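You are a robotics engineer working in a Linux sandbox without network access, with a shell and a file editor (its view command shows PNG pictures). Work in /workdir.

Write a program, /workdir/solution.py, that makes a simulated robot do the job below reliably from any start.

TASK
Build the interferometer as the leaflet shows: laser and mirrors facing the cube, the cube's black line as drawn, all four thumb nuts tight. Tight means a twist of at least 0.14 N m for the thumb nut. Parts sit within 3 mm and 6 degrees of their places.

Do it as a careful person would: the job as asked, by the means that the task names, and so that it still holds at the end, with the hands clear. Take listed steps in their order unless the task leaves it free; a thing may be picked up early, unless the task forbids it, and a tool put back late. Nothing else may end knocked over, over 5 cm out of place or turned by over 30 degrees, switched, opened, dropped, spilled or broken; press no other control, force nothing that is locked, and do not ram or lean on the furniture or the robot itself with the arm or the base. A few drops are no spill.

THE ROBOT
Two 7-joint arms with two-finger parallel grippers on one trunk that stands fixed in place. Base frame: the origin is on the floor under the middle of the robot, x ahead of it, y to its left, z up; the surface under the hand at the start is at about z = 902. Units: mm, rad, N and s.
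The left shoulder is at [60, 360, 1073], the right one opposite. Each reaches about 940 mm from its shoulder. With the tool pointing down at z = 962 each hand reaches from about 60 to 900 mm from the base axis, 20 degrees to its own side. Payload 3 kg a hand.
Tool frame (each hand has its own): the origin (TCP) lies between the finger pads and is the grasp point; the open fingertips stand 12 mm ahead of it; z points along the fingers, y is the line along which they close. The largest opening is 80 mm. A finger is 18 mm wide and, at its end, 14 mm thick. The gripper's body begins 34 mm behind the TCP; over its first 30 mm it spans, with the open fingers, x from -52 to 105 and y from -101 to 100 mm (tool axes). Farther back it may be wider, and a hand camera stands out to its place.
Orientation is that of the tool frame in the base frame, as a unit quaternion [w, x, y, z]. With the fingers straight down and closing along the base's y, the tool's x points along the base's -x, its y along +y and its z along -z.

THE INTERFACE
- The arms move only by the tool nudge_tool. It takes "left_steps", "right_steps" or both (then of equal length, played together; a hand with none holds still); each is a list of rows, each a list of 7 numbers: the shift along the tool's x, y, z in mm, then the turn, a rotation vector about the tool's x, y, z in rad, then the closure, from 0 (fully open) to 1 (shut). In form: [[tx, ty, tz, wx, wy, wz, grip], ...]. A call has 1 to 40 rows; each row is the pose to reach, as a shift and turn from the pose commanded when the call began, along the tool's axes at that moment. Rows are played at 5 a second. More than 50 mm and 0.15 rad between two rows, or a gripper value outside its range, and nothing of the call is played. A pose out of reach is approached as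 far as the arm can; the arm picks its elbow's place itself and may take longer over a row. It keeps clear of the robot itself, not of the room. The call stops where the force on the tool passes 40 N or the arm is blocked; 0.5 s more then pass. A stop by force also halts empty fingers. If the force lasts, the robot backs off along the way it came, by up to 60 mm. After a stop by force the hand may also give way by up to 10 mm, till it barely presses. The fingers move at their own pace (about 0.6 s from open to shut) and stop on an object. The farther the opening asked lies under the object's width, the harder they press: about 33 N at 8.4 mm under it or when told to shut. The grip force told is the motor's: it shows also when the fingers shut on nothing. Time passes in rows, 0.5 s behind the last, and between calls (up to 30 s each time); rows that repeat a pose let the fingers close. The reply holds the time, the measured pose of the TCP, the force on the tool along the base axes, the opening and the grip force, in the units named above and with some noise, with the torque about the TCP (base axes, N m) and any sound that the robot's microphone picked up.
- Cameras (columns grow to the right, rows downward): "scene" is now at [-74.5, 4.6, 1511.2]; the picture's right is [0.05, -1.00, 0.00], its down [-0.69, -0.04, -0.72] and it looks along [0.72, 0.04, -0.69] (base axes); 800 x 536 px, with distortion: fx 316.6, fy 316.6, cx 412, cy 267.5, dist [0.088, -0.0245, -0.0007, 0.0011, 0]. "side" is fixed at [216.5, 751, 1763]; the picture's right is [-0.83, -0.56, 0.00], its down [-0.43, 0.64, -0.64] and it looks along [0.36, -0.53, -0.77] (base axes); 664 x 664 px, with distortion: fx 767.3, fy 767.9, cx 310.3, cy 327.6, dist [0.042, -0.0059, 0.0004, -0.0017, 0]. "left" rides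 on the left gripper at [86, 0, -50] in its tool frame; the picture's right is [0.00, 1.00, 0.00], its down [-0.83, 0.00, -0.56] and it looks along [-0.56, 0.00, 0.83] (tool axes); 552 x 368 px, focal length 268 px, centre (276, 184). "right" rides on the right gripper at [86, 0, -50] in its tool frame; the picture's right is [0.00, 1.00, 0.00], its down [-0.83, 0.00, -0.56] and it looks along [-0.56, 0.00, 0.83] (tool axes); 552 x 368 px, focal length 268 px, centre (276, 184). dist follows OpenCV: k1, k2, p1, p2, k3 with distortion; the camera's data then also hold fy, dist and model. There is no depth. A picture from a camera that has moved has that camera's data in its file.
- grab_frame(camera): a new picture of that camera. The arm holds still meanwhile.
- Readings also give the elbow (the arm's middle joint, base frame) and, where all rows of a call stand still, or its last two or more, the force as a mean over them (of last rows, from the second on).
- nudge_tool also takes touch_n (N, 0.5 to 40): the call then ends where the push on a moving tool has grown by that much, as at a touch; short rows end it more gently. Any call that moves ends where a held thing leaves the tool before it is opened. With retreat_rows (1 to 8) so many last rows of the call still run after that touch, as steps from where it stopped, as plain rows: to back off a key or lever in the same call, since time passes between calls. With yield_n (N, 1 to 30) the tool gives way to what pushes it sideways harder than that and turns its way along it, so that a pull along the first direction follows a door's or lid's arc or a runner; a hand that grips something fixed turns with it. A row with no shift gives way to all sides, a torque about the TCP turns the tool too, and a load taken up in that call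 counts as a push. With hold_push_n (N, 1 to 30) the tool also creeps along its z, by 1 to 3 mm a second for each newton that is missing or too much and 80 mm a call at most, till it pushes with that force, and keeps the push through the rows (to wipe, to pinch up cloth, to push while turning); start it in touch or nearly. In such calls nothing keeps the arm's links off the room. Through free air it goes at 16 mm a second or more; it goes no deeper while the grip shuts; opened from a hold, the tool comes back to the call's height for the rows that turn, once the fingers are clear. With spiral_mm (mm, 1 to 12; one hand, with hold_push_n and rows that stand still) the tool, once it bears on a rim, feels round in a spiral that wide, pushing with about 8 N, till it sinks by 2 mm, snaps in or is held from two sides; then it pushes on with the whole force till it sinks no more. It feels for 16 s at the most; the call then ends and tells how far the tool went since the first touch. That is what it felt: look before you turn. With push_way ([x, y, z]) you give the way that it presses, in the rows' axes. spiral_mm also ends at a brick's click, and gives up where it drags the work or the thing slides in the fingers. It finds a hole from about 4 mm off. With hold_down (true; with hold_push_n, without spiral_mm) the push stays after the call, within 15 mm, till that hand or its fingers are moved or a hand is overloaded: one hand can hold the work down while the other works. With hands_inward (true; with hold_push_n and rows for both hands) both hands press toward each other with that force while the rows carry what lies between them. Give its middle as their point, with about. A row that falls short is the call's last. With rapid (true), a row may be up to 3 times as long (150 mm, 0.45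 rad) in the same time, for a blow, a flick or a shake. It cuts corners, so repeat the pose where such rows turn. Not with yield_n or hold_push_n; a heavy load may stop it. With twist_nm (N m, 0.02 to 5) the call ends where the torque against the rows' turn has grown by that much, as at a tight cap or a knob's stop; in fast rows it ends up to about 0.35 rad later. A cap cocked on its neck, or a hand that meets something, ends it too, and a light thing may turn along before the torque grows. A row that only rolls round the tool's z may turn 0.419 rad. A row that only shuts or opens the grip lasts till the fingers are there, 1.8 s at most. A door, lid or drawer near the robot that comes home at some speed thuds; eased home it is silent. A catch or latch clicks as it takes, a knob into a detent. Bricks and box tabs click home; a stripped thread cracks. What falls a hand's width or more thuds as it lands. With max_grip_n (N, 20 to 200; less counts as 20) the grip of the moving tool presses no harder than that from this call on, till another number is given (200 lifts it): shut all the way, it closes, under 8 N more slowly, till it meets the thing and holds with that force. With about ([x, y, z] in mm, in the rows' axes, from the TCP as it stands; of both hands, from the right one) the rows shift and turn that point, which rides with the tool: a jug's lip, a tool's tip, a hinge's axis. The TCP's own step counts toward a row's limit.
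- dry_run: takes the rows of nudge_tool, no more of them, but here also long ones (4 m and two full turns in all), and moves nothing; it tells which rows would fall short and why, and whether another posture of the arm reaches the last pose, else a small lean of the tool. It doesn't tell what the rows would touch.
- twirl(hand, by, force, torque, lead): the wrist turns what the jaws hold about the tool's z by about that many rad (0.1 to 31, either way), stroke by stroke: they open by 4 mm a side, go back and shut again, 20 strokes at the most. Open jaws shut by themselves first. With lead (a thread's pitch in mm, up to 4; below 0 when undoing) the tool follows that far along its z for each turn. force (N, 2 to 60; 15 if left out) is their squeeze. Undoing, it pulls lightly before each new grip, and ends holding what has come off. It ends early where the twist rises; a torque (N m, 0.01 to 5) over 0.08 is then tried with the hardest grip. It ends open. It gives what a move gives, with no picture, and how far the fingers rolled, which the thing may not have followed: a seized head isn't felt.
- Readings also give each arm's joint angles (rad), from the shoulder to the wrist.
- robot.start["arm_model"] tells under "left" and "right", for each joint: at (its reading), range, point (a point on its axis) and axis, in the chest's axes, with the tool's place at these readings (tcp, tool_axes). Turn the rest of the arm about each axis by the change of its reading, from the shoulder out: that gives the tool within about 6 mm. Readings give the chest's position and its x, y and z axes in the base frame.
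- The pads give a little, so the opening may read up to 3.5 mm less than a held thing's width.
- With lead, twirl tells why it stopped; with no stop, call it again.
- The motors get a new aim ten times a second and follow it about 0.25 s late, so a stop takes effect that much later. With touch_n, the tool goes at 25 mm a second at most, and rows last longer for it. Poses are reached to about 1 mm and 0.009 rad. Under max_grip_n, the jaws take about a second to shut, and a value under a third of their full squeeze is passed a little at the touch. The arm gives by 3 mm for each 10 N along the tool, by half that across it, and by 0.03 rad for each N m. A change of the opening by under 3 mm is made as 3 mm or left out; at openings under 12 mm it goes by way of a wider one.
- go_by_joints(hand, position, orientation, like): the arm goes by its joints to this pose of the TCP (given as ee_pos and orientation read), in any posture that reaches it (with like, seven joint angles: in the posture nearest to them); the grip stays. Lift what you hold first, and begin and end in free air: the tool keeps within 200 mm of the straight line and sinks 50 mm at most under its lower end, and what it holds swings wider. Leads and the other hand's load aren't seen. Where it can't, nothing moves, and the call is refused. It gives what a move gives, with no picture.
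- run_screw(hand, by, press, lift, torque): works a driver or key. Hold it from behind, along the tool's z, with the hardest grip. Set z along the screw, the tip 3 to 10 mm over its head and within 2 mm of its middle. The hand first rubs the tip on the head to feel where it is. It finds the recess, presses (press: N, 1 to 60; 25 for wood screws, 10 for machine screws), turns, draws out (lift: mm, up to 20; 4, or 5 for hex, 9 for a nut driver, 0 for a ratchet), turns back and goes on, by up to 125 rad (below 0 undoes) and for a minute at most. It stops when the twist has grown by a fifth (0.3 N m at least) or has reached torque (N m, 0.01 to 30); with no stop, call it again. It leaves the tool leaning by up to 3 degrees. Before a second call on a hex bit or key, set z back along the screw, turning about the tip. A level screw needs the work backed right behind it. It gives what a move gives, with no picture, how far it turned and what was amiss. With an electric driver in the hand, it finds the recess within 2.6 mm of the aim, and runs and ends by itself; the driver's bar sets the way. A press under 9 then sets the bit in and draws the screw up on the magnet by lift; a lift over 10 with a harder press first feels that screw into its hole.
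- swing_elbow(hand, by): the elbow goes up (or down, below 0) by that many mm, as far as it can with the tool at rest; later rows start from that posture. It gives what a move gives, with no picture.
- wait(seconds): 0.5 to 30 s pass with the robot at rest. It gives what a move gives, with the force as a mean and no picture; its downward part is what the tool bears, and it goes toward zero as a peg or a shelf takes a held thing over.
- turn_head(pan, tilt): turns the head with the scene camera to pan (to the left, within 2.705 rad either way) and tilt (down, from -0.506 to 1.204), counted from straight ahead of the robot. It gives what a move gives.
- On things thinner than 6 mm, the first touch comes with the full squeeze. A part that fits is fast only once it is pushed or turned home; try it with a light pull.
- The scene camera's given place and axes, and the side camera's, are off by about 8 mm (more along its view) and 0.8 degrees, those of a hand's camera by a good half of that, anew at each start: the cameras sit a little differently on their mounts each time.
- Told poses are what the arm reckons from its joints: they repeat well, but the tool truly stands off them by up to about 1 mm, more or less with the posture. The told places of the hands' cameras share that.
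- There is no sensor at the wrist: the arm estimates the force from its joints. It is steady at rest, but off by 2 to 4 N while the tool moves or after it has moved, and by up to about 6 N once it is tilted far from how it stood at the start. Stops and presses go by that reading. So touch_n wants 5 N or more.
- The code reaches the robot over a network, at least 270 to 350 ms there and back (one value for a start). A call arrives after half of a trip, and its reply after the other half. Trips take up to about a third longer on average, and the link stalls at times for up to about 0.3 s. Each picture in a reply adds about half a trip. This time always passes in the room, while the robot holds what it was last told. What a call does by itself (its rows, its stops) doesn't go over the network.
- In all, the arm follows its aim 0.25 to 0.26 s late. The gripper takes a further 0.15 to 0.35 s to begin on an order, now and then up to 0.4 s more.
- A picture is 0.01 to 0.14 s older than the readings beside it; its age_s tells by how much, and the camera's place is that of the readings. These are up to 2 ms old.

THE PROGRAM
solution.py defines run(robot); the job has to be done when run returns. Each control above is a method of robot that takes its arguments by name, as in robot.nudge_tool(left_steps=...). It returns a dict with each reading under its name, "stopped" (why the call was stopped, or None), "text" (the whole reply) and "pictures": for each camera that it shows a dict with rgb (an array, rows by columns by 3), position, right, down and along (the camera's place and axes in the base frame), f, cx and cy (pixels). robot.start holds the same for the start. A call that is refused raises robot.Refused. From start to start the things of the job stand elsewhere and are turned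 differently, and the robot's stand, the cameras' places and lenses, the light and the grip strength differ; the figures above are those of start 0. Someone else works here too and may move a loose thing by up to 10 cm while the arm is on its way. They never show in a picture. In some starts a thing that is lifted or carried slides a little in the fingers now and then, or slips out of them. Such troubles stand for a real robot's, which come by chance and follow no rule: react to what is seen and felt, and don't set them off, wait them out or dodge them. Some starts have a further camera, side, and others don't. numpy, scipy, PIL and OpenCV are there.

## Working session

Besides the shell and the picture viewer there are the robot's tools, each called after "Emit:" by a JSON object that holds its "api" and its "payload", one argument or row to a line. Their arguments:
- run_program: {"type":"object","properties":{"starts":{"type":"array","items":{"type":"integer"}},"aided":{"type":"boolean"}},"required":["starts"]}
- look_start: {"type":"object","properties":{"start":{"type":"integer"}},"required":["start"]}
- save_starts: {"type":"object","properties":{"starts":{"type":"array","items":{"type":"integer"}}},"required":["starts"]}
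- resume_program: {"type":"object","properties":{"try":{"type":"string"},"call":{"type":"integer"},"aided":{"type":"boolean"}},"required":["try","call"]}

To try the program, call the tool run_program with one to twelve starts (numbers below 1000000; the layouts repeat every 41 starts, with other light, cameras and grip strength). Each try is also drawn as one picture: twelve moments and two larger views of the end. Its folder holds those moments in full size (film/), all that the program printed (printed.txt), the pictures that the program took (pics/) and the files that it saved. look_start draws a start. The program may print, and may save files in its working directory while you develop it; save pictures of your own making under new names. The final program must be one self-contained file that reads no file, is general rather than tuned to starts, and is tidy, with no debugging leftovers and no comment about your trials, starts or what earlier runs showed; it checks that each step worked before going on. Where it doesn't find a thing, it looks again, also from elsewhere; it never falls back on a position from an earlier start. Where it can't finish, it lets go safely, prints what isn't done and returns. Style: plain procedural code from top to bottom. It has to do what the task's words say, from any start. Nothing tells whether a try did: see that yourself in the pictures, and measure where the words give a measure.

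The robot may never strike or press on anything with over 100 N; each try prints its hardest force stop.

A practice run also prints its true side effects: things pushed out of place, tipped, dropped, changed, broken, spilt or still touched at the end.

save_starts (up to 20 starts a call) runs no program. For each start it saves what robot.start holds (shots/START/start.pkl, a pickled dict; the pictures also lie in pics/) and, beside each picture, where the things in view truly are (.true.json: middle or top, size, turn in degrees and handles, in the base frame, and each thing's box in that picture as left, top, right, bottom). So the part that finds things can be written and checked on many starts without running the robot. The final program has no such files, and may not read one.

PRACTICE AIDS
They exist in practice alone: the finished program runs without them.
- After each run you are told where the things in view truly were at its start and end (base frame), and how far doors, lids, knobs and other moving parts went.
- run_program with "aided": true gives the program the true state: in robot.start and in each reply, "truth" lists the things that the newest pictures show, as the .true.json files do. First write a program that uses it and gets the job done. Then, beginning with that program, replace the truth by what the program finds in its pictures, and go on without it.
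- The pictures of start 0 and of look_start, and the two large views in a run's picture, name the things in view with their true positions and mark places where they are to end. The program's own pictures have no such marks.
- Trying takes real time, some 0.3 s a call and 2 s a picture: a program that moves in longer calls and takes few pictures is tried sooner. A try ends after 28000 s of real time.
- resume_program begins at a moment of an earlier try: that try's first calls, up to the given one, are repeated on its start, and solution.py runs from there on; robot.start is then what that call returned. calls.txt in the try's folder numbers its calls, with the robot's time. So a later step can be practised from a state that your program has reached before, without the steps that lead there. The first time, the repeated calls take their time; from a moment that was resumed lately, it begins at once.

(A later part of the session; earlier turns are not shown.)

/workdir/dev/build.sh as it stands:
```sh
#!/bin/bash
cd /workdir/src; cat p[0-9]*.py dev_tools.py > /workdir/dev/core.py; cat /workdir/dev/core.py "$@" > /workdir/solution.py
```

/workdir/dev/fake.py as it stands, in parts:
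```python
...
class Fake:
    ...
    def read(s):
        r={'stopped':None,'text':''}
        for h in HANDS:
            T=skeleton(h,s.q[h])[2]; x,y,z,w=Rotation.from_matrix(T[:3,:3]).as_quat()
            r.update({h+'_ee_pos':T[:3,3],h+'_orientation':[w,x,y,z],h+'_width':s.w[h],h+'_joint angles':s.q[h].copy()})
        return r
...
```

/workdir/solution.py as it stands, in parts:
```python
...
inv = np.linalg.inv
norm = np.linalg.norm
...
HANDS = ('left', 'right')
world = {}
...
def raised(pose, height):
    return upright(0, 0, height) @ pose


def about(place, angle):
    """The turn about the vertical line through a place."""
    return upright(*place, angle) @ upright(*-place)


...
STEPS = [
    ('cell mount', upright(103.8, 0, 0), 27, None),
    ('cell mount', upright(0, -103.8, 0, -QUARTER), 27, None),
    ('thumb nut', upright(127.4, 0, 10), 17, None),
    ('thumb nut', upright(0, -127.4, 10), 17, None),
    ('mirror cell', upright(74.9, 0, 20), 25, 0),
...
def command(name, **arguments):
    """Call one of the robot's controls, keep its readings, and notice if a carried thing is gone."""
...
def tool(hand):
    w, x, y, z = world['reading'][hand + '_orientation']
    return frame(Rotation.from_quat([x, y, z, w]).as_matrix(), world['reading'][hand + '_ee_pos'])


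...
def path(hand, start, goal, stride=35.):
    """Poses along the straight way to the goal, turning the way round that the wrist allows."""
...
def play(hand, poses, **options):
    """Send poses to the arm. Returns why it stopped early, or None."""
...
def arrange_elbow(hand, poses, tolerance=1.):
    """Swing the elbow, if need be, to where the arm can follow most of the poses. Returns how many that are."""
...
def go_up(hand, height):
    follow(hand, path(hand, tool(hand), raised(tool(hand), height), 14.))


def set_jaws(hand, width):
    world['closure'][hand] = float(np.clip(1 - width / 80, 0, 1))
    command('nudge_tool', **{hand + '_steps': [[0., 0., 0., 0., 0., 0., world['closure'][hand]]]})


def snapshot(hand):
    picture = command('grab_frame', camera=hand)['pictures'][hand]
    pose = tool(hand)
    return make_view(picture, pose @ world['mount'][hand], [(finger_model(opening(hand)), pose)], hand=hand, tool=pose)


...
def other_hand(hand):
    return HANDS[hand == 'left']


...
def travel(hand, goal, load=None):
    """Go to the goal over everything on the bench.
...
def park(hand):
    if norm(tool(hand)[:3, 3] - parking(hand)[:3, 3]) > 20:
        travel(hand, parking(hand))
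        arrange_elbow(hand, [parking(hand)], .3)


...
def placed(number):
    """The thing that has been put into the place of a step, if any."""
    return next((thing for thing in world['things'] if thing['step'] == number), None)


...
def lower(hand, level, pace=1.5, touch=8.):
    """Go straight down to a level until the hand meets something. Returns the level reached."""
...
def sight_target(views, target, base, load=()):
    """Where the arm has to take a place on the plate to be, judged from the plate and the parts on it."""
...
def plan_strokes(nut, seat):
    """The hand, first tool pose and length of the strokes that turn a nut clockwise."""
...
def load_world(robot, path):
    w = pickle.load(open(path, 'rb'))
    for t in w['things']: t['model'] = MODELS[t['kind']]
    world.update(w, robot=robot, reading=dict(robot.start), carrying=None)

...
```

```bash
cd /workdir; grep -h "twirl" runs/026_*/log.txt | cut -c1-200 | sed 's/\[.*//' | awk '{$NF="";print}' | sort | uniq -c; grep -h "twirl" runs/026_start27/log.txt; grep -h "^inspect" runs/026_*/log.txt | cut -c1-400; grep -h "^plate" runs/026_*/log.txt
```

```text
      8 twirl None 
     48 twirl the twist at the wrist rose to the torque asked for 
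  twirl the twist at the wrist rose to the torque asked for 32.9 [-3.3 -1.  -0.3 -0.1 -0.6  4.2] 
  twirl the twist at the wrist rose to the torque asked for 33.8 [-0.6 -0.8  0.3  0.  -0.2 22.8] 
  twirl the twist at the wrist rose to the torque asked for 34.0 [-0.9 -0.1  0.7 -0.2  0.4 14.9] 
  twirl the twist at the wrist rose to the torque asked for 33.9 [-0.2 -0.5  0.2 -0.2  0.2 22.7] 
inspect [0.76 0.83 0.87 0.8  0.83 0.82 0.78 0.94 0.75 0.86 0.84 0.74 0.84 0.84 0.73 0.73 0.94] [1328.  935.  528.  422.  711.  480.  998.  551.  669.  506.  421.  331.  312.  735.  428. 1250. 1212.] [1.39 0.61 1.85 1.16 1.48 1.71 0.94 0.76 1.39 1.53 1.36 1.85 1.26 0.88 1.16 1.15]
inspect [0.84 0.81 0.82 0.85 0.76 0.78 0.72 0.95 0.73 0.85 0.84 0.79 0.82 0.86 0.67 0.79 0.99] [1100.  901.  452.  504.  421.  577.  975.  488.  745.  585.  453.  427.  353.  804.  594. 1297. 1236.] [1.27 1.64 1.   1.79 1.61 1.92 0.77 0.86 1.15 1.45 1.63 0.97 1.85 1.15 1.39 1.16]
inspect [0.66 0.69 0.8  0.73 0.78 0.81 0.68 0.89 0.76 0.75 0.66 0.75 0.76 0.75 0.57 0.65 0.93] [ 955. 1101.  343.  445.  414.  574.  955.  508.  793.  605.  558.  449.  469.  883.  657. 1352. 1181.] [0.49 0.54 1.56 1.34 1.19 1.67 0.74 0.8  0.96 1.64 1.83 1.69 1.49 1.27 1.36 1.11]
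inspect [0.87 0.92 0.92 0.86 0.85 0.89 0.82 0.97 0.84 0.9  0.93 0.92 0.82 0.87 0.7  0.85 0.97] [ 896. 1100.  453.  429.  448.  543.  892.  487.  724.  635.  445.  363.  486.  811.  590. 1328. 1242.] [0.95 1.29 1.26 0.54 1.59 1.55 1.03 1.65 0.92 0.42 1.17 1.6  0.67 0.91 1.38 0.89]
inspect [0.82 0.8  0.88 0.8  0.81 0.84 0.82 0.96 0.77 0.88 0.83 0.74 0.81 0.83 0.76 0.82 0.99] [1392. 1026.  530.  283.  564.  655. 1101.  568.  725.  537.  533.  427.  325.  853.  455. 1209. 1180.] [0.59 0.46 1.26 1.9  2.15 1.8  0.68 0.86 1.   1.24 0.75 0.62 1.1  0.92 1.04 0.91]
inspect [0.89 0.94 0.88 0.96 0.86 0.9  0.85 0.99 0.86 0.91 0.93 0.92 0.88 0.93 0.74 0.93 1.  ] [ 943. 1127.  435.  486.  427.  559.  960.  489.  749.  608.  463.  362.  456.  814.  608. 1329. 1229.] [0.49 0.63 0.48 0.67 0.69 0.98 0.52 0.85 0.76 0.45 0.8  0.9  0.45 0.95 1.11 0.41]
inspect [0.9  0.82 0.9  0.91 0.8  0.86 0.79 0.98 0.82 0.89 0.9  0.74 0.85 0.88 0.7  0.9  0.99] [1095.  949.  366.  476.  471.  551.  916.  489.  711.  613.  404.  428.  435.  818.  639. 1317. 1217.] [1.52 1.21 1.41 1.16 0.86 1.7  0.73 1.15 1.36 1.12 1.79 1.09 1.45 1.14 1.3  0.86]
inspect [0.9  0.93 0.88 0.85 0.86 0.9  0.88 0.99 0.87 0.93 0.93 0.94 0.91 0.91 0.73 0.91 1.  ] [ 894. 1127.  473.  468.  431.  571.  921.  490.  713.  614.  456.  469.  364.  830.  650. 1322. 1212.] [0.5  0.62 0.19 0.4  0.67 0.66 0.38 0.94 0.87 0.49 1.18 0.8  0.91 0.9  1.07 0.45]
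inspect [0.88 0.85 0.78 0.87 0.81 0.85 0.85 0.98 0.86 0.94 0.88 0.91 0.96 0.9  0.68 0.85 0.98] [ 993. 1361.  425.  341.  532.  630. 1032.  550.  733.  545.  484.  546.  327.  738.  450. 1249. 1190.] [0.42 1.24 0.69 1.2  1.62 1.47 0.84 0.78 0.92 0.76 1.2  1.62 1.24 0.88 1.28 0.74]
inspect [0.85 0.81 0.84 0.85 0.8  0.87 0.75 0.97 0.75 0.86 0.85 0.83 0.89 0.87 0.66 0.8  0.99] [1116.  878.  521.  443.  396.  612.  951.  480.  724.  561.  440.  469.  329.  791.  541. 1305. 1236.] [0.98 1.3  1.49 0.74 1.5  1.73 0.28 0.84 1.6  0.89 1.1  0.5  1.23 0.85 1.15 1.22]
inspect [0.62 0.65 0.69 0.77 0.76 0.71 0.61 0.88 0.6  0.73 0.74 0.68 0.73 0.73 0.64 0.55 0.98] [1351.  966.  553.  311.  511.  631.  996.  558.  651.  545.  476.  325.  424.  716.  437. 1217. 1241.] [0.79 0.47 1.89 1.39 2.03 1.78 1.21 1.09 1.55 1.85 0.66 1.94 1.23 0.53 1.59 1.36]
inspect [0.83 0.86 0.86 0.92 0.85 0.84 0.79 0.95 0.79 0.86 0.86 0.81 0.89 0.91 0.71 0.86 1.  ] [1393.  965.  313.  549.  735.  477.  988.  538.  655.  519.  394.  415.  311.  714.  424. 1255. 1231.] [1.49 0.59 1.62 1.36 1.26 1.81 0.73 0.75 1.29 1.73 1.11 0.84 0.75 1.08 0.83 0.88]
plate left 0.94 [685.5  62.9 914.3   0.1  -0.    0.1] [0.84 0.84 0.84 0.84 0.84 0.84 0.84 0.84 0.87 0.94 0.94 0.94 0.94]
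plate right 0.97 [684.6  62.8 911.8  -0.1   0.   -0.2] [0.97 0.97 0.97 0.97 0.97 0.97 0.97 0.97 0.97 0.97 0.97 0.97 0.97]
plate left 0.94 [685.7  63.  913.1   0.1  -0.    0.2] [0.94]
plate right 0.97 [684.4  62.8 913.   -0.1   0.   -0.2] [0.97]
plate right 0.94 [634.7 -87.  912.4   0.   -0.   -0.3] [0.94 0.94 0.94 0.94 0.94 0.94 0.94 0.94 0.94 0.94 0.94 0.94 0.94]
plate left 0.96 [634.8 -87.2 912.5  -0.1   0.    0.3] [0.96 0.96 0.96 0.96 0.96 0.96 0.96 0.96 0.96 0.96 0.96 0.96 0.96]
plate right 0.94 [634.7 -87.  912.4   0.   -0.   -0.4] [0.94]
plate left 0.96 [634.8 -87.2 912.4  -0.1   0.    0.3] [0.96]
plate right 0.89 [684.5 -37.  913.5   0.   -0.   -0.3] [0.89 0.89 0.89 0.89 0.89 0.89 0.89 0.89 0.89 0.89 0.89 0.89 0.89]
plate left 0.95 [684.5 -37.5 913.2  -0.   -0.    0.1] [0.95 0.95 0.95 0.95 0.95 0.95 0.95 0.95 0.95 0.95 0.95 0.95 0.95]
plate right 0.89 [684.5 -37.  913.3   0.   -0.   -0.3] [0.89]
plate left 0.95 [684.5 -37.5 913.3  -0.    0.    0.2] [0.95]
plate right 0.97 [585.2 -38.  913.2  -0.   -0.   -0.2] [0.97 0.97 0.97 0.97 0.97 0.97 0.97 0.97 0.97 0.97 0.97 0.97 0.97]
plate left 0.95 [585.1 -36.4 912.    0.1  -0.   -0.1] [0.93 0.93 0.93 0.93 0.95 0.95 0.95 0.95 0.95 0.95 0.95 0.95 0.95]
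plate right 0.97 [585.3 -38.  912.6  -0.   -0.   -0.2] [0.97]
plate left 0.94 [585.  -36.3 912.6   0.1  -0.   -0.2] [0.94]
plate left 0.96 [684.6  12.3 912.4   0.   -0.   -0. ] [0.96 0.96 0.96 0.96 0.96 0.96 0.96 0.96 0.96 0.96 0.96 0.96 0.96]
plate right 0.97 [684.8  11.9 910.7  -0.1   0.1  -0.2] [0.97 0.97 0.97 0.97 0.97 0.97 0.97 0.97 0.97 0.97 0.97 0.97 0.97]
plate left 0.96 [684.7  12.3 911.5   0.   -0.   -0.1] [0.96]
plate right 0.98 [684.6  12.  911.5  -0.1   0.1  -0.3] [0.98]
plate right 0.98 [634.8 -37.3 912.2  -0.1   0.   -0. ] [0.98 0.98 0.98 0.98 0.98 0.98 0.98 0.98 0.98 0.98 0.98 0.98 0.98]
plate left 0.9 [634.7 -37.2 913.1   0.1  -0.    0.2] [0.9 0.9 0.9 0.9 0.9 0.9 0.9 0.9 0.9 0.9 0.9 0.9 0.9]
plate right 0.98 [634.7 -37.2 912.7  -0.1   0.1  -0.1] [0.98]
plate left 0.9 [634.7 -37.2 912.7   0.1  -0.    0.2] [0.9]
plate right 0.97 [584.2 -36.2 912.2   0.1  -0.    0.2] [0.97 0.97 0.97 0.97 0.97 0.97 0.97 0.97 0.97 0.97 0.97 0.97 0.97]
plate left 0.93 [584.5 -37.5 913.6  -0.   -0.   -0.2] [0.93 0.93 0.93 0.93 0.93 0.93 0.93 0.93 0.93 0.93 0.93 0.93 0.93]
plate right 0.96 [584.1 -36.2 912.9   0.1  -0.    0.1] [0.96]
plate left 0.93 [584.6 -37.5 912.9  -0.   -0.   -0.2] [0.93]
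plate right 0.97 [584.7 -37.1 911.7  -0.1   0.1   0. ] [0.97 0.97 0.97 0.97 0.97 0.97 0.97 0.97 0.97 0.97 0.97 0.97 0.97]
plate left 0.95 [584.8 -37.1 911.7   0.    0.   -0.1] [0.92 0.95 0.95 0.95 0.95 0.95 0.95 0.95 0.95 0.95 0.95 0.95 0.95]
plate right 0.97 [584.7 -37.1 911.7  -0.1   0.1  -0. ] [0.97]
plate left 0.95 [584.8 -37.1 911.7   0.    0.   -0.1] [0.95]
plate left 0.98 [584.5  13.2 911.8   0.    0.1   0. ] [0.98 0.98 0.98 0.98 0.98 0.98 0.98 0.98 0.98 0.98 0.98 0.98 0.98]
plate right 0.98 [584.7  13.1 915.2   0.   -0.1  -0. ] [0.98 0.98 0.98 0.98 0.98 0.98 0.98 0.98 0.98 0.98 0.98 0.98 0.98]
plate left 0.97 [584.3  13.2 913.5   0.    0.1   0. ] [0.97]
plate right 0.97 [584.9  13.1 913.6   0.   -0.1   0.1] [0.97]
plate right 0.95 [ 584.4 -136.9  912.9   -0.     0.    -0. ] [0.94 0.94 0.94 0.94 0.94 0.94 0.94 0.95 0.95 0.95 0.95 0.95 0.95]
plate left 0.97 [ 585.2 -137.1  910.9    0.    -0.    -0.1] [0.97 0.97 0.97 0.97 0.97 0.97 0.97 0.97 0.97 0.97 0.97 0.97 0.97]
plate right 0.94 [ 584.5 -136.9  911.9   -0.    -0.     0. ] [0.94]
plate left 0.97 [ 585.1 -137.1  911.9    0.    -0.    -0.1] [0.97]
plate left 0.9 [585.1  62.9 912.3   0.2   0.    0.2] [0.9 0.9 0.9 0.9 0.9 0.9 0.9 0.9 0.9 0.9 0.9 0.9 0.9]
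plate right 0.97 [584.6  63.  911.8   0.    0.    0.2] [0.97 0.97 0.97 0.97 0.97 0.97 0.97 0.97 0.97 0.97 0.97 0.97 0.97]
plate left 0.9 [585.1  62.9 912.1   0.2   0.    0.2] [0.9]
plate right 0.97 [584.6  63.  912.1   0.    0.    0.2] [0.97]
plate left 0.94 [684.9  62.7 912.2   0.1   0.   -0.2] [0.94 0.94 0.94 0.94 0.94 0.94 0.94 0.94 0.94 0.94 0.94 0.94 0.94]
plate right 0.94 [684.8  63.  911.6   0.    0.    0.1] [0.94 0.94 0.94 0.94 0.94 0.94 0.94 0.94 0.94 0.94 0.94 0.94 0.94]
plate left 0.94 [684.9  62.7 911.9   0.1   0.   -0.2] [0.94]
plate right 0.94 [684.7  63.  911.9   0.    0.    0.1] [0.94]
```

```bash
cd /workdir; cat src/tail_exp.py | head -50; ls runs/026_start27/w*_1[345].pkl runs/026_start45/w*_13.pkl; grep -B2 -A1 "twirl" runs/026_start27/log.txt | cut -c1-160
```

```text
import glob
def run(robot):
    load_world(robot, sorted(glob.glob('/workdir/runs/017_start1/w*_3.pkl'))[-1])
    nut = [t for t in world['things'] if t['step'] == 3][0]
    seat = world['plate'] @ STEPS[3][1]
    hand, start, length = plan_strokes(nut, seat)
    travel(hand, raised(start, 50))
    error = sight_target([snapshot(hand)], seat, None) @ inv(seat)
    start, stud = error @ start, (error @ seat)[:3, 3]
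    set_jaws(hand, 32)
    play(hand, [raised(start, 45)])
    lower(hand, start[2, 3], 3.)
    tq = lambda: world['reading'][hand + '_wrist_torque'][2]
    def truth():
        t = command('grab_frame', camera=hand)['truth']
        t = t['things'] if isinstance(t, dict) else t
        t = min([t for t in t if 'nut' in str(t)], key=lambda t: norm(np.array(t['centre']) - stud))
        return t['centre'][2], t['yaw']
    def stroke(angle, step=.14):
        world['closure'][hand] = .6
        play(hand, [tool(hand), *path(hand, tool(hand), start)])
        world['closure'][hand] = 1.
        here = tool(hand)
        return play(hand, [about(stud, -a) @ here for a in np.linspace(0, angle, int(angle / step) + 2)])
    def measure():
        t2 = tq(); y = tool(hand)
        set_jaws(hand, 32)
        return t2 - tq(), 1000 * yaw_of(inv(y) @ tool(hand))
    for a in (.1, .1, .2, .2):
        stroke(a); note('loose', a, *measure())
    for f in (15., 33.):
        play(hand, path(hand, tool(hand), start))
        r = command('twirl', hand=hand, by=.5, force=f, torque=.2); note('twirl loose', r['stopped'], r['fingers rolled'], r['strokes'])
    for k in range(22):
        s = stroke(length)
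        if s: note(k, s)
        if k > 18: note(k, *measure(), truth())
    for a in (.05, .1, .15, .2, .3, .5):
        out = []
        for k in range(4):
            stroke(a, .05); out.append(measure())
        note(a, np.array(out).T.ravel(), truth())
    for f, t in ((15., .2), (33., .2), (33., .3), (60., .4), (33, 1.)):
        play(hand, path(hand, tool(hand), start))
        r = command('twirl', hand=hand, by=.5, force=f, torque=t); note('twirl', f, t, r['stopped'], r['fingers rolled'], r['strokes'], truth())
    move(hand, raised(tool(hand), 60), 15.)
runs/026_start27/w0699_13.pkl
runs/026_start27/w0712_13.pkl
runs/026_start27/w0744_14.pkl
runs/026_start27/w0757_14.pkl
runs/026_start27/w0789_15.pkl
runs/026_start45/w0671_13.pkl
  strokes left 1.2 11.38
  target 29 0.97 82.0 [ 0.49  0.3  -0.93] [ 0.  0.  0. -0.  0.  0.]
  twirl the twist at the wrist rose to the torque asked for 32.9 [-3.3 -1.  -0.3 -0.1 -0.6  4.2] 
  fit 30 0.88 108.0 [-0.   0.1 -0.8 -2.7 -0.9 -0. ]
--
  strokes right 1.7 0.09
  target 36 0.99 123.0 [ 0.78  0.24 -0.82] [ 0.  0.  0. -0.  0.  0.]
  twirl the twist at the wrist rose to the torque asked for 33.8 [-0.6 -0.8  0.3  0.  -0.2 22.8] 
  fit 37 0.82 110.0 [ 0.   0.  -0.5 -3.8  0.3  2.4]
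--
  strokes left 2.4 0.09
  target 86 0.91 252.0 [ 0.55  0.48 -0.21] [-0.  0.  0. -0.  0.  0.]
  twirl the twist at the wrist rose to the torque asked for 34.0 [-0.9 -0.1  0.7 -0.2  0.4 14.9] 
  fit 87 0.71 110.0 [ 0.   0.  -0.5  0.3  0.   0. ]
--
  strokes left 2.3 0.09
  target 97 0.95 120.0 [ 0.69  0.84 -0.07] [-0. -0. -0. -0.  0.  0.]
  twirl the twist at the wrist rose to the torque asked for 33.9 [-0.2 -0.5  0.2 -0.2  0.2 22.7] 
  fit 98 0.8 109.0 [ 0.  -0.   0.3  1.5  0.   0. ]
```

```bash
cd /workdir; cat > src/tail_exp.py <<'E'

import glob
def run(robot):
    load_world(robot, WORLD)
    world['closure'] = dict.fromkeys(HANDS, 0.)
    for number in (2, 3, 11, 12):
        nut, seat = placed(number), world['plate'] @ STEPS[number][1]
        hand, start, length = plan_strokes(nut, seat)
        park(other_hand(hand))
        travel(hand, raised(start, 50))
        arrange_elbow(hand, [start] + [about(seat[:3, 3], -angle) @ start for angle in np.arange(0, length, .2)])
        error = sight_target([snapshot(hand)], seat, None) @ inv(seat)
        start, stud = error @ start, (error @ seat)[:3, 3]
        set_jaws(hand, 32)
        play(hand, [raised(start, 45)])
        lower(hand, start[2, 3], 3.)
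        def truth():
            t = command('grab_frame', camera=hand)['truth']
            t = t['things'] if isinstance(t, dict) else t
            t = min([t for t in t if 'nut' in str(t)], key=lambda t: norm(np.array(t['centre']) - stud))
            return t
        def torque():
            r = command('wait', seconds=1.)
            f, t = np.array(r[hand + '_ft_force']), np.array(r[hand + '_wrist_torque'])
            return t[2] + np.cross((tool(hand)[:3, 3] - stud) / 1000, f)[2]
        t0 = torque(); print(number, 'open', round(t0, 3), truth())
        set_jaws(hand, 0)
        here, out = tool(hand), []
        for a in (0, .01, .02, .04, .06, .1, .15, .25, .4):
            play(hand, [about(stud, -(a + b)) @ here for b in ((-.1, 0) if a > .2 else (0,))])
            out.append((a, round(float(torque() - t0), 3), truth()['yaw']))
        print(*out)
        set_jaws(hand, 32); go_up(hand, 60); set_jaws(hand, 80)
E
dev/build.sh src/tail_exp.py; echo "WORLD='/workdir/runs/026_start27/w0699_13.pkl'" >> solution.py
```

```text
cat: src/tail_exp.py: No such file or directory
```

Emit:
{"api": "resume_program", "payload": {
  "try": "026_start27",
  "call": 699,
  "aided": true
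}}

```text
start 27: the program crashed; ended at 1958 s after 0 calls; force stops 0; side effects: none; picture: runs/027_start27/film.png
truly, at the start (base frame, mm): cell mount middle [490.0, 44.0, 922.0], turned 61.0 degrees; cell mount middle [595.0, -365.0, 924.0], turned 125.0 degrees; mirror cell middle [778.0, -262.0, 933.0], turned -89.0 degrees; mirror cell middle [779.0, -317.0, 933.0], turned -89.0 degrees; lens cell middle [777.0, -207.0, 933.0], turned -89.0 degrees; lens holder middle [752.0, 350.0, 924.0], turned -45.0 degrees; prism table middle [499.0, 508.0, 916.0], turned 157.0 degrees; splitter cube middle [606.0, 355.0, 915.0], turned 159.0 degrees; viewing screen middle [630.0, 513.0, 936.0], turned -9.0 degrees; laser riser middle [441.0, 198.0, 915.0], turned 3.0 degrees; laser head middle [874.0, 356.0, 915.0], turned -34.0 degrees; clamp bridge middle [488.0, 302.0, 918.0], turned -41.0 degrees; thumb nut middle [675.0, -186.0, 912.0], turned 11.0 degrees; thumb nut middle [445.0, -211.0, 910.0], turned 142.0 degrees; thumb nut middle [489.0, -307.0, 910.0], turned 123.0 degrees; thumb nut middle [617.0, -195.0, 912.0], turned 14.0 degrees
truly, at the end (base frame, mm): cell mount middle [788.0, 62.0, 934.0], turned 0.0 degrees; cell mount middle [685.0, -41.0, 934.0], turned -91.0 degrees; mirror cell middle [760.0, 63.0, 959.0], turned 0.0 degrees; mirror cell middle [685.0, -12.0, 959.0], turned -90.0 degrees; lens cell middle [777.0, -207.0, 933.0], turned -89.0 degrees; lens holder middle [752.0, 350.0, 924.0], turned -45.0 degrees; prism table middle [685.0, 63.0, 928.0], turned 90.0 degrees; splitter cube middle [684.0, 62.0, 952.0], turned 90.0 degrees; viewing screen middle [630.0, 513.0, 936.0], turned -9.0 degrees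; laser riser middle [685.0, 210.0, 927.0], turned 90.0 degrees; laser head middle [686.0, 206.0, 952.0], turned -90.0 degrees; clamp bridge middle [685.0, 210.0, 956.0], turned -90.0 degrees; thumb nut middle [662.0, 210.0, 985.0], turned -118.0 degrees; thumb nut middle [709.0, 210.0, 985.0], turned 174.0 degrees; thumb nut middle [685.0, -64.0, 932.0], turned 131.0 degrees; thumb nut middle [812.0, 63.0, 932.0], turned -72.0 degrees
Traceback (most recent call last):
  File "solution.py", line 2037, in run
    set_up(robot)
    ~~~~~~^^^^^^^
  File "solution.py", line 1563, in set_up
    world['mount'][hand] = inv(tool(hand)) @ told_camera(start['pictures'][hand])
                                                         ~~~~~~~~~~~~~~~~~^^^^^^
KeyError: 'right'
```

```bash
cd /workdir; dev/build.sh tail_exp.py; echo "WORLD='/workdir/runs/026_start27/w0699_13.pkl'" >> solution.py; tail -5 solution.py
```

```text
            play(hand, [about(stud, -(a + b)) @ here for b in ((-.1, 0) if a > .2 else (0,))])
            out.append((a, round(float(torque() - t0), 3), truth()['yaw']))
        print(*out)
        set_jaws(hand, 32); go_up(hand, 60); set_jaws(hand, 80)
WORLD='/workdir/runs/026_start27/w0699_13.pkl'
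```

Emit:
{"api": "resume_program", "payload": {
  "try": "026_start27",
  "call": 699,
  "aided": true
}}

```text
start 27: the program crashed; ended at 1963 s after 1 calls; force stops 0; side effects: none; picture: runs/028_start27/film.png
truly, at the start (base frame, mm): cell mount middle [490.0, 44.0, 922.0], turned 61.0 degrees; cell mount middle [595.0, -365.0, 924.0], turned 125.0 degrees; mirror cell middle [778.0, -262.0, 933.0], turned -89.0 degrees; mirror cell middle [779.0, -317.0, 933.0], turned -89.0 degrees; lens cell middle [777.0, -207.0, 933.0], turned -89.0 degrees; lens holder middle [752.0, 350.0, 924.0], turned -45.0 degrees; prism table middle [499.0, 508.0, 916.0], turned 157.0 degrees; splitter cube middle [606.0, 355.0, 915.0], turned 159.0 degrees; viewing screen middle [630.0, 513.0, 936.0], turned -9.0 degrees; laser riser middle [441.0, 198.0, 915.0], turned 3.0 degrees; laser head middle [874.0, 356.0, 915.0], turned -34.0 degrees; clamp bridge middle [488.0, 302.0, 918.0], turned -41.0 degrees; thumb nut middle [675.0, -186.0, 912.0], turned 11.0 degrees; thumb nut middle [445.0, -211.0, 910.0], turned 142.0 degrees; thumb nut middle [489.0, -307.0, 910.0], turned 123.0 degrees; thumb nut middle [617.0, -195.0, 912.0], turned 14.0 degrees
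truly, at the end (base frame, mm): cell mount middle [788.0, 62.0, 934.0], turned 0.0 degrees; cell mount middle [685.0, -41.0, 934.0], turned -91.0 degrees; mirror cell middle [760.0, 63.0, 959.0], turned 0.0 degrees; mirror cell middle [685.0, -12.0, 959.0], turned -90.0 degrees; lens cell middle [777.0, -207.0, 933.0], turned -89.0 degrees; lens holder middle [752.0, 350.0, 924.0], turned -45.0 degrees; prism table middle [685.0, 63.0, 928.0], turned 90.0 degrees; splitter cube middle [684.0, 62.0, 952.0], turned 90.0 degrees; viewing screen middle [630.0, 513.0, 936.0], turned -9.0 degrees; laser riser middle [685.0, 210.0, 927.0], turned 90.0 degrees; laser head middle [686.0, 206.0, 952.0], turned -90.0 degrees; clamp bridge middle [685.0, 210.0, 956.0], turned -90.0 degrees; thumb nut middle [662.0, 210.0, 985.0], turned -118.0 degrees; thumb nut middle [709.0, 210.0, 985.0], turned 174.0 degrees; thumb nut middle [685.0, -64.0, 932.0], turned 131.0 degrees; thumb nut middle [812.0, 63.0, 932.0], turned -72.0 degrees
Traceback (most recent call last):
  File "solution.py", line 2087, in run
    travel(hand, raised(start, 50))
                 ~~~~~~^^^^^^^^^^^
  File "solution.py", line 40, in raised
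    return upright(0, 0, height) @ pose
           ~~~~~~~~~~~~~~~~~~~~~~^~~~~~
ValueError: matmul: Input operand 1 does not have enough dimensions (has 0, gufunc core with signature (n?,k),(k,m?)->(n?,m?) requires 1)
```

```bash
cd /workdir; sed -i 's/for number in (2, 3, 11, 12)/for number in NUTS/' src/tail_exp.py; dev/build.sh tail_exp.py; echo "WORLD, NUTS='/workdir/runs/026_start27/w0699_13.pkl', (11,12)" >> solution.py; ls runs/026_start27/w*_4.pkl
```

```text
runs/026_start27/w0294_4.pkl
```

Emit:
{"api": "resume_program", "payload": {
  "try": "026_start27",
  "call": 699,
  "aided": true
}}

```text
start 27: the program ran to its end; ended at 2057 s after 76 calls; force stops 0; side effects: none; picture: runs/029_start27/film.png
truly, at the start (base frame, mm): cell mount middle [490.0, 44.0, 922.0], turned 61.0 degrees; cell mount middle [595.0, -365.0, 924.0], turned 125.0 degrees; mirror cell middle [778.0, -262.0, 933.0], turned -89.0 degrees; mirror cell middle [779.0, -317.0, 933.0], turned -89.0 degrees; lens cell middle [777.0, -207.0, 933.0], turned -89.0 degrees; lens holder middle [752.0, 350.0, 924.0], turned -45.0 degrees; prism table middle [499.0, 508.0, 916.0], turned 157.0 degrees; splitter cube middle [606.0, 355.0, 915.0], turned 159.0 degrees; viewing screen middle [630.0, 513.0, 936.0], turned -9.0 degrees; laser riser middle [441.0, 198.0, 915.0], turned 3.0 degrees; laser head middle [874.0, 356.0, 915.0], turned -34.0 degrees; clamp bridge middle [488.0, 302.0, 918.0], turned -41.0 degrees; thumb nut middle [675.0, -186.0, 912.0], turned 11.0 degrees; thumb nut middle [445.0, -211.0, 910.0], turned 142.0 degrees; thumb nut middle [489.0, -307.0, 910.0], turned 123.0 degrees; thumb nut middle [617.0, -195.0, 912.0], turned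 14.0 degrees
truly, at the end (base frame, mm): cell mount middle [788.0, 62.0, 934.0], turned 0.0 degrees; cell mount middle [685.0, -41.0, 934.0], turned -91.0 degrees; mirror cell middle [760.0, 63.0, 959.0], turned 0.0 degrees; mirror cell middle [685.0, -12.0, 959.0], turned -90.0 degrees; lens cell middle [777.0, -207.0, 933.0], turned -89.0 degrees; lens holder middle [752.0, 350.0, 924.0], turned -45.0 degrees; prism table middle [685.0, 63.0, 928.0], turned 90.0 degrees; splitter cube middle [684.0, 62.0, 952.0], turned 90.0 degrees; viewing screen middle [630.0, 513.0, 936.0], turned -9.0 degrees; laser riser middle [685.0, 210.0, 927.0], turned 90.0 degrees; laser head middle [686.0, 206.0, 952.0], turned -90.0 degrees; clamp bridge middle [685.0, 210.0, 956.0], turned -90.0 degrees; thumb nut middle [662.0, 210.0, 985.0], turned -119.0 degrees; thumb nut middle [709.0, 210.0, 985.0], turned 172.0 degrees; thumb nut middle [685.0, -64.0, 932.0], turned 131.0 degrees; thumb nut middle [812.0, 63.0, 932.0], turned -72.0 degrees
11 open 0.18 {'name': 'thumb nut', 'centre': [709.0, 210.0, 985.0], 'size': [22.0, 22.0, 21.0], 'yaw': 174.0, 'tilt': 0, 'foot_top_z': [974.0, 995.0]}
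(0, 0.07, 174.0) (0.01, 0.07, 174.0) (0.02, 0.129, 173.0) (0.04, 0.099, 173.0) (0.06, 0.2, 173.0) (0.1, -0.18, 172.0) (0.15, -0.03, 172.0) (0.25, 0.017, 172.0) (0.4, -0.288, 172.0)
12 open -0.08 {'name': 'thumb nut', 'centre': [662.0, 210.0, 985.0], 'size': [22.0, 22.0, 21.0], 'yaw': -118.0, 'tilt': 0, 'foot_top_z': [974.0, 995.0]}
(0, 0.28, -118.0) (0.01, 0.309, -118.0) (0.02, 0.211, -118.0) (0.04, 0.239, -119.0) (0.06, 0.2, -119.0) (0.1, 0.09, -119.0) (0.15, 0.2, -119.0) (0.25, 0.067, -119.0) (0.4, 0.15, -119.0)
```

```bash
cd /workdir; grep -l "twirl loose" runs/*/log.txt; for f in $(grep -l "twirl loose" runs/*/log.txt); do cat $f | cut -c1-220; done
```

```text
(no output)
```

```bash
cd /workdir; ls runs | tr '\n' ' '; grep -rl "twirl" runs/01[6-9]*/ --include=*.txt | head; du -sh runs; df -h /workdir | tail -1
```

```text
002_start1 004_start0 005_start0 006_start0 007_start0 008_start1 008_start2 009_start13 009_start14 009_start2 009_start20 009_start28 009_start29 009_start3 009_start5 009_start7 009_start9 010_start0 011_start0 012_start0 013_start0 014_start0 015_start0 016_start0 017_start1 018_start1 019_start1 020_start0 020_start1 020_start2 020_start3 021_start0 021_start2 021_start3 021_start5 022_start6 022_start8 023_start14 023_start23 023_start28 023_start4 023_start6 023_start8 024_start1 024_start10 024_start11 024_start12 024_start13 024_start15 024_start16 024_start17 024_start18 024_start23 024_start7 024_start9 025_start19 025_start20 025_start21 025_start22 025_start24 025_start25 025_start26 025_start27 025_start29 025_start41 025_start43 025_start44 026_start27 026_start45 026_start46 026_start47 026_start48 026_start49 026_start50 026_start51 026_start52 026_start53 026_start54 026_start68 027_start27 028_start27 029_start27 runs/017_start1/calls.txt
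runs/019_start1/calls.txt
runs/019_start1/printed.txt
3.7G	runs
/dev/vda        252G  6.1G   76G   8% /
```

```bash
cd /workdir; cat runs/018_start1/printed.txt runs/019_start1/printed.txt | cut -c1-240 | head -60
```

```text
  target 23 1.0 119.0 [ 0.85  0.82 -0.92] [ 0.  0. -0. -0. -0.  0.]
[{'name': 'thumb nut', 'centre': [762.0, -87.0, 935.0], 'size': [22.0, 22.0, 21.0], 'yaw': -175.0, 'tilt': 0, 'foot_top_z': [924.0, 945.0]}, {'name': 'thumb nut', 'centre': [635.0, -214.0, 938.0], 'size': [22.0, 22.0, 21.0], 'yaw': -164.0, 
0 0.04 0.09 19.7 21.4 [-1.4, -3.1, 0.7] [[635.0, -214.0, 938.0], 98.0] 
1 0.0 -0.02 18.6 21.4 [0.0, -2.1, 0.2] [[635.0, -214.0, 938.0], 1.0] 
2 0.0 0.0 18.8 21.1 [-1.6, -4.3, 0.8] [[635.0, -214.0, 938.0], -97.0] 
16 -0.09 -0.02 19.1 21.4 [-3.4, -4.6, 0.1] [[635.0, -214.0, 934.0], -21.0] 
17 0.01 -0.03 18.4 21.4 [-2.4, -5.0, 1.1] [[635.0, -214.0, 934.0], -118.0] 
18 0.02 -0.06 19.4 21.1 [-3.6, -5.0, -0.8] [[635.0, -214.0, 933.0], 144.0] 
19 0.03 -0.01 18.8 21.1 [-0.1, -1.8, 0.4] [[635.0, -214.0, 933.0], 47.0] 
20 0.02 -0.07 18.6 21.4 [-3.0, -2.9, 1.7] [[635.0, -214.0, 933.0], -50.0] 
21 0.07 -0.03 18.1 21.4 [-1.6, -4.7, 1.7] [[635.0, -214.0, 933.0], -148.0] 
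22 0.01 0.18 18.4 21.1 [-1.5, -1.8, 0.7] [[635.0, -214.0, 932.0], 176.0] 
23 0.01 0.16 17.6 21.1 [-1.5, -2.1, -0.9] [[635.0, -214.0, 932.0], 175.0] 
24 0.05 0.01 31.2 20.7 [1.3, -1.2, -0.6] [[635.0, -214.0, 932.0], 170.0] 
25 0.01 0.01 32.2 20.7 [3.4, -1.8, 0.3] [[635.0, -214.0, 932.0], 169.0] 
26 0.02 0.06 31.9 20.7 [4.0, -2.6, 0.1] [[635.0, -214.0, 932.0], 168.0] 
  target 23 1.0 113.0 [ 0.55  0.64 -1.16] [ 0.  0. -0. -0. -0.  0.]
loose 0.1 -0.04 8.94
loose 0.1 0.03 0.01
loose 0.2 -0.01 -1.77
loose 0.2 0.01 -0.0
twirl loose None 0.51 1
twirl loose None 0.51 1
19 -0.03 -0.0 (933.0, -44.0)
20 0.14 -0.0 (933.0, -141.0)
21 0.02 2.55 (932.0, 170.0)
0.05 [ 0.09  0.11  0.13  0.05  4.46  1.84  4.46 -0.  ] (932.0, 170.0)
0.1 [ 0.07  0.05  0.11  0.06  1.82  1.82  1.82 -0.  ] (932.0, 170.0)
0.15 [0.06 0.05 0.09 0.05 0.   0.88 6.27 1.8 ] (932.0, 170.0)
0.2 [ 0.16  0.12  0.13  0.15  0.92  4.47 -0.    1.77] (932.0, 169.0)
0.3 [ 0.21  0.24  0.2   0.24 11.67 11.66 11.66  4.47] (932.0, 168.0)
0.5 [ 0.14  0.17  0.21  0.17 -0.   -0.   11.18  7.21] (932.0, 166.0)
twirl 15.0 0.2 None 0.51 2 (932.0, 165.0)
twirl 33.0 0.2 the twist at the wrist rose to the torque asked for 0.04 2 (932.0, 166.0)
twirl 33.0 0.3 the twist at the wrist rose to the torque asked for 0.28 2 (932.0, 165.0)
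twirl 60.0 0.4 None 0.51 1 (932.0, 165.0)
twirl 33 1.0 None 0.51 1 (932.0, 165.0)
```

```bash
cd /workdir; for r in runs/02[456]_*; do echo -n "$(basename $r) "; grep -E "twirl|strokes|not tight" $r/log.txt | awk '/strokes/{printf " |%s %s:", $3, $4} /twirl None/{printf "N"} /twirl the/{printf "T"} /not tight/{printf "!"}'; echo; done; head -5 runs/026_start27/calls.txt; cat runs/026_start27/pics/*_left.json | head -c 600
```

```text
024_start1  |1.7 0.05:T |1.7 0.05:T |2.4 0.05:T |2.3 0.05:T
024_start10  |1.7 0.03:T |1.7 0.03:T |2.4 0.03:T |2.2 0.03:T
024_start11  |1.7 0.07:T |1.7 0.07:T |2.4 0.07:T |2.2 0.07:T
024_start12  |1.5 0.04:T |1.7 0.04:T |2.4 0.04:T |2.3 0.04:T
024_start13  |1.7 0.09:T |1.7 0.09:T |2.4 0.09:T |2.3 0.09:T
024_start15  |1.7 0.15:T |1.7 0.15:T |2.4 0.15:T |2.2 0.15:T
024_start16  |1.3 5.66:T |1.7 0.09:T |2.4 0.09:T |2.3 0.09:T
024_start17  |1.6 0.06:T |1.7 0.06:T |2.4 0.06:T |2.3 0.06:NT
024_start18  |1.1 11.52:T |1.7 0.07:NNNN! |1.7 0.07:NNT |2.4 0.07:T |2.3 0.07:NNNN! |2.3 0.07:T
024_start23  |1.5 0.09:T |1.7 0.09:T |2.4 0.09:T |2.2 0.09:T
024_start7  |0.9 17.14:T |1.7 0.12:T |2.4 0.12:T |2.3 0.12:T
024_start9  |1.7 0.06:T |1.7 0.06:T |2.4 0.06:T |2.2 0.06:T
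025_start19  |1.6 0.09:T |1.7 0.09:T |2.4 0.09:T |2.3 0.09:T
025_start20  |1.7 0.13:T |1.7 0.13:T |2.4 0.13:T |2.3 0.13:T
025_start21  |1.7 0.07:T |1.7 0.07:T |2.4 0.07:T |2.3 0.07:T
025_start22  |1.6 0.04:T |1.7 0.04:T |2.4 0.04:T |2.2 0.04:T
025_start24  |1.7 0.03:T |1.7 0.03:T |2.4 0.03:T |2.3 0.03:T
025_start25  |1.7 0.07:T |1.7 0.07:T |2.4 0.07:T |2.2 0.07:T
025_start26  |1.7 0.04:T |1.7 0.04:NT |2.4 0.04:T |2.3 0.04:T
025_start27  |1.2 11.44: |1.2 11.44: |1.2 11.44:
025_start29  |1.7 0.02:T |1.7 0.02:NT |2.4 0.02:T |2.3 0.02:T
025_start41  |1.7 0.04:T |1.7 0.04:NNNN! |1.7 0.04:NNT |2.4 0.04:T |2.2 0.04:T
025_start43  |1.6 0.02:T |1.7 0.02:T |2.4 0.02:T |2.2 0.02:T
025_start44  |1.7 0.05:T |1.7 0.05:NT |2.4 0.05:T |2.3 0.05:T
026_start27  |1.2 11.38:T |1.7 0.09:T |2.4 0.09:T |2.3 0.09:T
026_start45  |1.7 0.09:T |1.7 0.09:NT |2.4 0.09:NNT |2.3 0.09:T
026_start46  |1.1 11.43:T |1.7 0.03:T |2.4 0.03:T |2.3 0.03:NT
026_start47  |1.7 0.12:T |1.7 0.12:T |2.4 0.12:T |2.2 0.12:T
026_start48  |0.9 17.11:T |1.7 0.08:T |2.4 0.08:T |2.3 0.08:T
026_start49  |1.7 0.11:T |1.7 0.11:T |2.4 0.11:NT |2.3 0.11:T
026_start50  |1.7 0.06:NNT |1.7 0.06:T |2.4 0.06:T |2.2 0.06:T
026_start51  |1.7 0.05:T |1.7 0.05:T |2.4 0.05:T |2.2 0.05:T
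026_start52  |1.7 0.06:T |1.7 0.06:T |2.4 0.06:NT |2.2 0.06:T
026_start53  |1.4 0.05:T |1.7 0.05:T |2.4 0.05:T |2.3 0.05:T
026_start54  |1.7 0.02:T |1.7 0.02:T |2.4 0.02:T |2.3 0.02:T
026_start68  |1.2 11.46:T |1.7 0.02:T |2.4 0.02:T |2.3 0.02:T
1 3.2 s nudge_tool
2 6.3 s nudge_tool
3 6.6 s grab_frame
4 11.0 s nudge_tool
5 11.3 s grab_frame
{"position": [445.7, 288.1, 1273.8], "right": [0.0016, 1.0, -0.0011], "down": [0.8265, -0.0008, 0.563], "along": [0.563, -0.0019, -0.8265], "f": 268.0, "cx": 276.0, "cy": 184.0, "age_s": 0.028}{"position": [592.6, 146.2, 1229.0], "right": [0.374, 0.9275, -0.0028], "down": [0.8549, -0.3435, 0.3887], "along": [0.3596, -0.1477, -0.9214], "f": 268.0, "cx": 276.0, "cy": 184.0, "age_s": 0.022}{"position": [676.6, 191.4, 1181.2], "right": [0.9962, 0.0875, -0.002], "down": [0.0815, -0.9192, 0.3854], "along": [0.0318, -0.3841, -0.9227], "f": 268.0, "cx": 276.0, "cy": 184.0, "age_s": 0.044}{"position": 
```

```bash
cd /workdir; for r in 024_start18 025_start41; do echo $r; grep -A2 -B7 "not tight" runs/$r/log.txt | cut -c1-120;  grep -A8 "not tight" runs/$r/log.txt | cut -c1-120; done
```

```text
024_start18
  strokes right 1.7 0.07
  target 38 0.98 118.0 [-0.42  0.88 -0.48] [-0.  0.  0.  0. -0.  0.]
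  twirl None 34.0 [ 0.5  0.4  0.4 -0.1 -0.3 29. ] 
  twirl None 34.0 [ 0.   0.1 -0.2  0.  -0.1 28.8] 
  twirl None 33.0 [-0.4 -0.4 -0.1 -0.  -0.2 28.7] 
  twirl None 33.0 [-0.2 -0.2 -0.3  0.  -0.1 28.8] 
  fit 39 0.79 110.0 [-0.   0.  -0.4 -0.5 -0.8  0. ]
TROUBLE (3,): the nut is not tight yet 331 [-176.9  464.8  320.3] [  -1.2 -125.6   91.4]
  strokes right 1.7 0.07
  target 40 1.0 118.0 [-0.24  0.99 -0.32] [-0.  0.  0.  0. -0.  0.]
--
  strokes right 2.3 0.07
  target 95 0.98 112.0 [ 1.1   0.5  -0.07] [ 0.  0.  0.  0. -0.  0.]
  twirl None 33.0 [-0.   0.1 -0.3  0.2  0.2 28.8] 
  twirl None 33.0 [-0.2 -0.  -0.   0.   0.3 28.2] 
  twirl None 33.0 [ 0.5  0.3 -0.2  0.   0.1 27.4] 
  twirl None 33.0 [-0.   0.1 -0.3  0.   0.1 27.4] 
  fit 96 0.71 110.0 [ 0.  -0.  -1.4  1.4  1.6 -1.3]
TROUBLE (12,): the nut is not tight yet 748 [-176.   466.6  320.1] [-22.4 147.3 144. ]
  strokes right 2.3 0.07
  target 97 0.99 113.0 [ 0.62  0.44 -0.45] [ 0.  0.  0.  0. -0.  0.]
TROUBLE (3,): the nut is not tight yet 331 [-176.9  464.8  320.3] [  -1.2 -125.6   91.4]
  strokes right 1.7 0.07
  target 40 1.0 118.0 [-0.24  0.99 -0.32] [-0.  0.  0.  0. -0.  0.]
  twirl None 33.0 [ 0.1  0.2 -0.2  0.1 -0.1 28.6] 
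  twirl None 33.0 [ 0.3  0.3  0.4 -0.  -0.1 28.7] 
  twirl the twist at the wrist rose to the torque asked for 33.0 [ 0.3  0.3 -0.5 -0.  -0.1  3.7] 
  fit 41 0.82 110.0 [-0.  -0.  -1.1 -1.1 -3.2 -3. ]
4 mirror cell right True 0.64 9.0 [ 0. -9. 43.] tilts [1. 0.]  
  fit 42 0.93 86.0 [ 1.2  0.6 -0.  -0.4 -1.5 -0. ]
--
TROUBLE (12,): the nut is not tight yet 748 [-176.   466.6  320.1] [-22.4 147.3 144. ]
  strokes right 2.3 0.07
  target 97 0.99 113.0 [ 0.62  0.44 -0.45] [ 0.  0.  0.  0. -0.  0.]
  twirl the twist at the wrist rose to the torque asked for 32.6 [ 0.2 -0.5  0.5  0.1  0.   3.8] 
  fit 98 0.81 110.0 [ 0.  -0.  -0.7 -2.8  2.5  0.1]
13 lens holder left True 0.7 48.0 [ 0.39  0.   39.14] tilts [6. 8.]  
  fit 99 0.76 312.0 [ 0.3 -0.9 -1.   0.3  0.8  0.1]
  fit 100 0.71 628.0 [ 0.1  0.2 -0.1  0.   0.4 -0.2]
  held 47.9 0.62 282.0 [-0.1 -0.   0.  -0.1  0.1  0.1]
025_start41
  strokes left 1.7 0.04
  target 38 0.98 123.0 [-1.2  -0.37 -0.71] [ 0.  0.  0.  0. -0. -0.]
  twirl None 34.2 [-0.2  1.5  0.2 -0.1 -0.  28.8] 
  twirl None 33.8 [ 0.1  1.2  0.3 -0.2  0.1 28.8] 
  twirl None 34.0 [ 0.4  1.9  0.2 -0.1  0.2 28.7] 
  twirl None 33.0 [ 0.9  1.9 -0.2 -0.   0.2 28.6] 
  fit 39 0.64 110.0 [ 0.  -0.  -2.1  1.3 -1.5  0. ]
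TROUBLE (3,): the nut is not tight yet 335 [  -2.  -127.6   91.6] [ -79.1 -390.4  320. ]
  strokes left 1.7 0.04
  target 40 0.97 124.0 [-0.12 -0.22 -0.65] [ 0.  0.  0.  0. -0. -0.]
TROUBLE (3,): the nut is not tight yet 335 [  -2.  -127.6   91.6] [ -79.1 -390.4  320. ]
  strokes left 1.7 0.04
  target 40 0.97 124.0 [-0.12 -0.22 -0.65] [ 0.  0.  0.  0. -0. -0.]
  twirl None 33.0 [-0.3  0.3 -0.2 -0.1  0.2 28.9] 
  twirl None 33.0 [-1.1  0.3  0.6 -0.1  0.2 27.6] 
  twirl the twist at the wrist rose to the torque asked for 33.0 [-0.9  0.8 -0.1  0.  -0.2  1.1] 
  fit 41 0.7 109.0 [-0.   0.  -0.  -2.1 -0.2  0.3]
4 mirror cell right True 0.4 9.0 [ 0.  0. 43.] tilts [1. 0.]  
  fit 42 0.92 86.0 [-0.3  0.3  0.  -1.1  0.2 -0.1]
```

```bash
cd /workdir; python3 - <<'E'
s=open('src/tail_exp.py').read()
i=s.index("        t0 = torque()")
s=s[:i]+'''        set_jaws(hand, 0); print(number, 'grip', world['reading'][hand + '_grasp_force'], truth()['yaw'])
        for limit in (.1, .14, .16, .18, .2, .24, .28, .32):
            out = []
            for k in range(5):
                set_jaws(hand, 32)
                play(hand, path(hand, tool(hand), start))
                r = command('twirl', hand=hand, by=.5, force=33., torque=limit)
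                out.append(('T' if r['stopped'] else 'N') + '%.2f' % r['fingers rolled'])
            print(limit, *out, truth()['yaw'])
        set_jaws(hand, 32); go_up(hand, 60); set_jaws(hand, 80)
'''
open('src/tail_exp.py','w').write(s)
E
ls runs/024_start18/w*_4.pkl runs/025_start41/w*_4.pkl; dev/build.sh tail_exp.py; echo "WORLD, NUTS='$(ls /workdir/runs/024_start18/w*_4.pkl | head -1)', (2,3)" >> solution.py
```

```text
runs/024_start18/w0363_4.pkl
runs/025_start41/w0367_4.pkl
```

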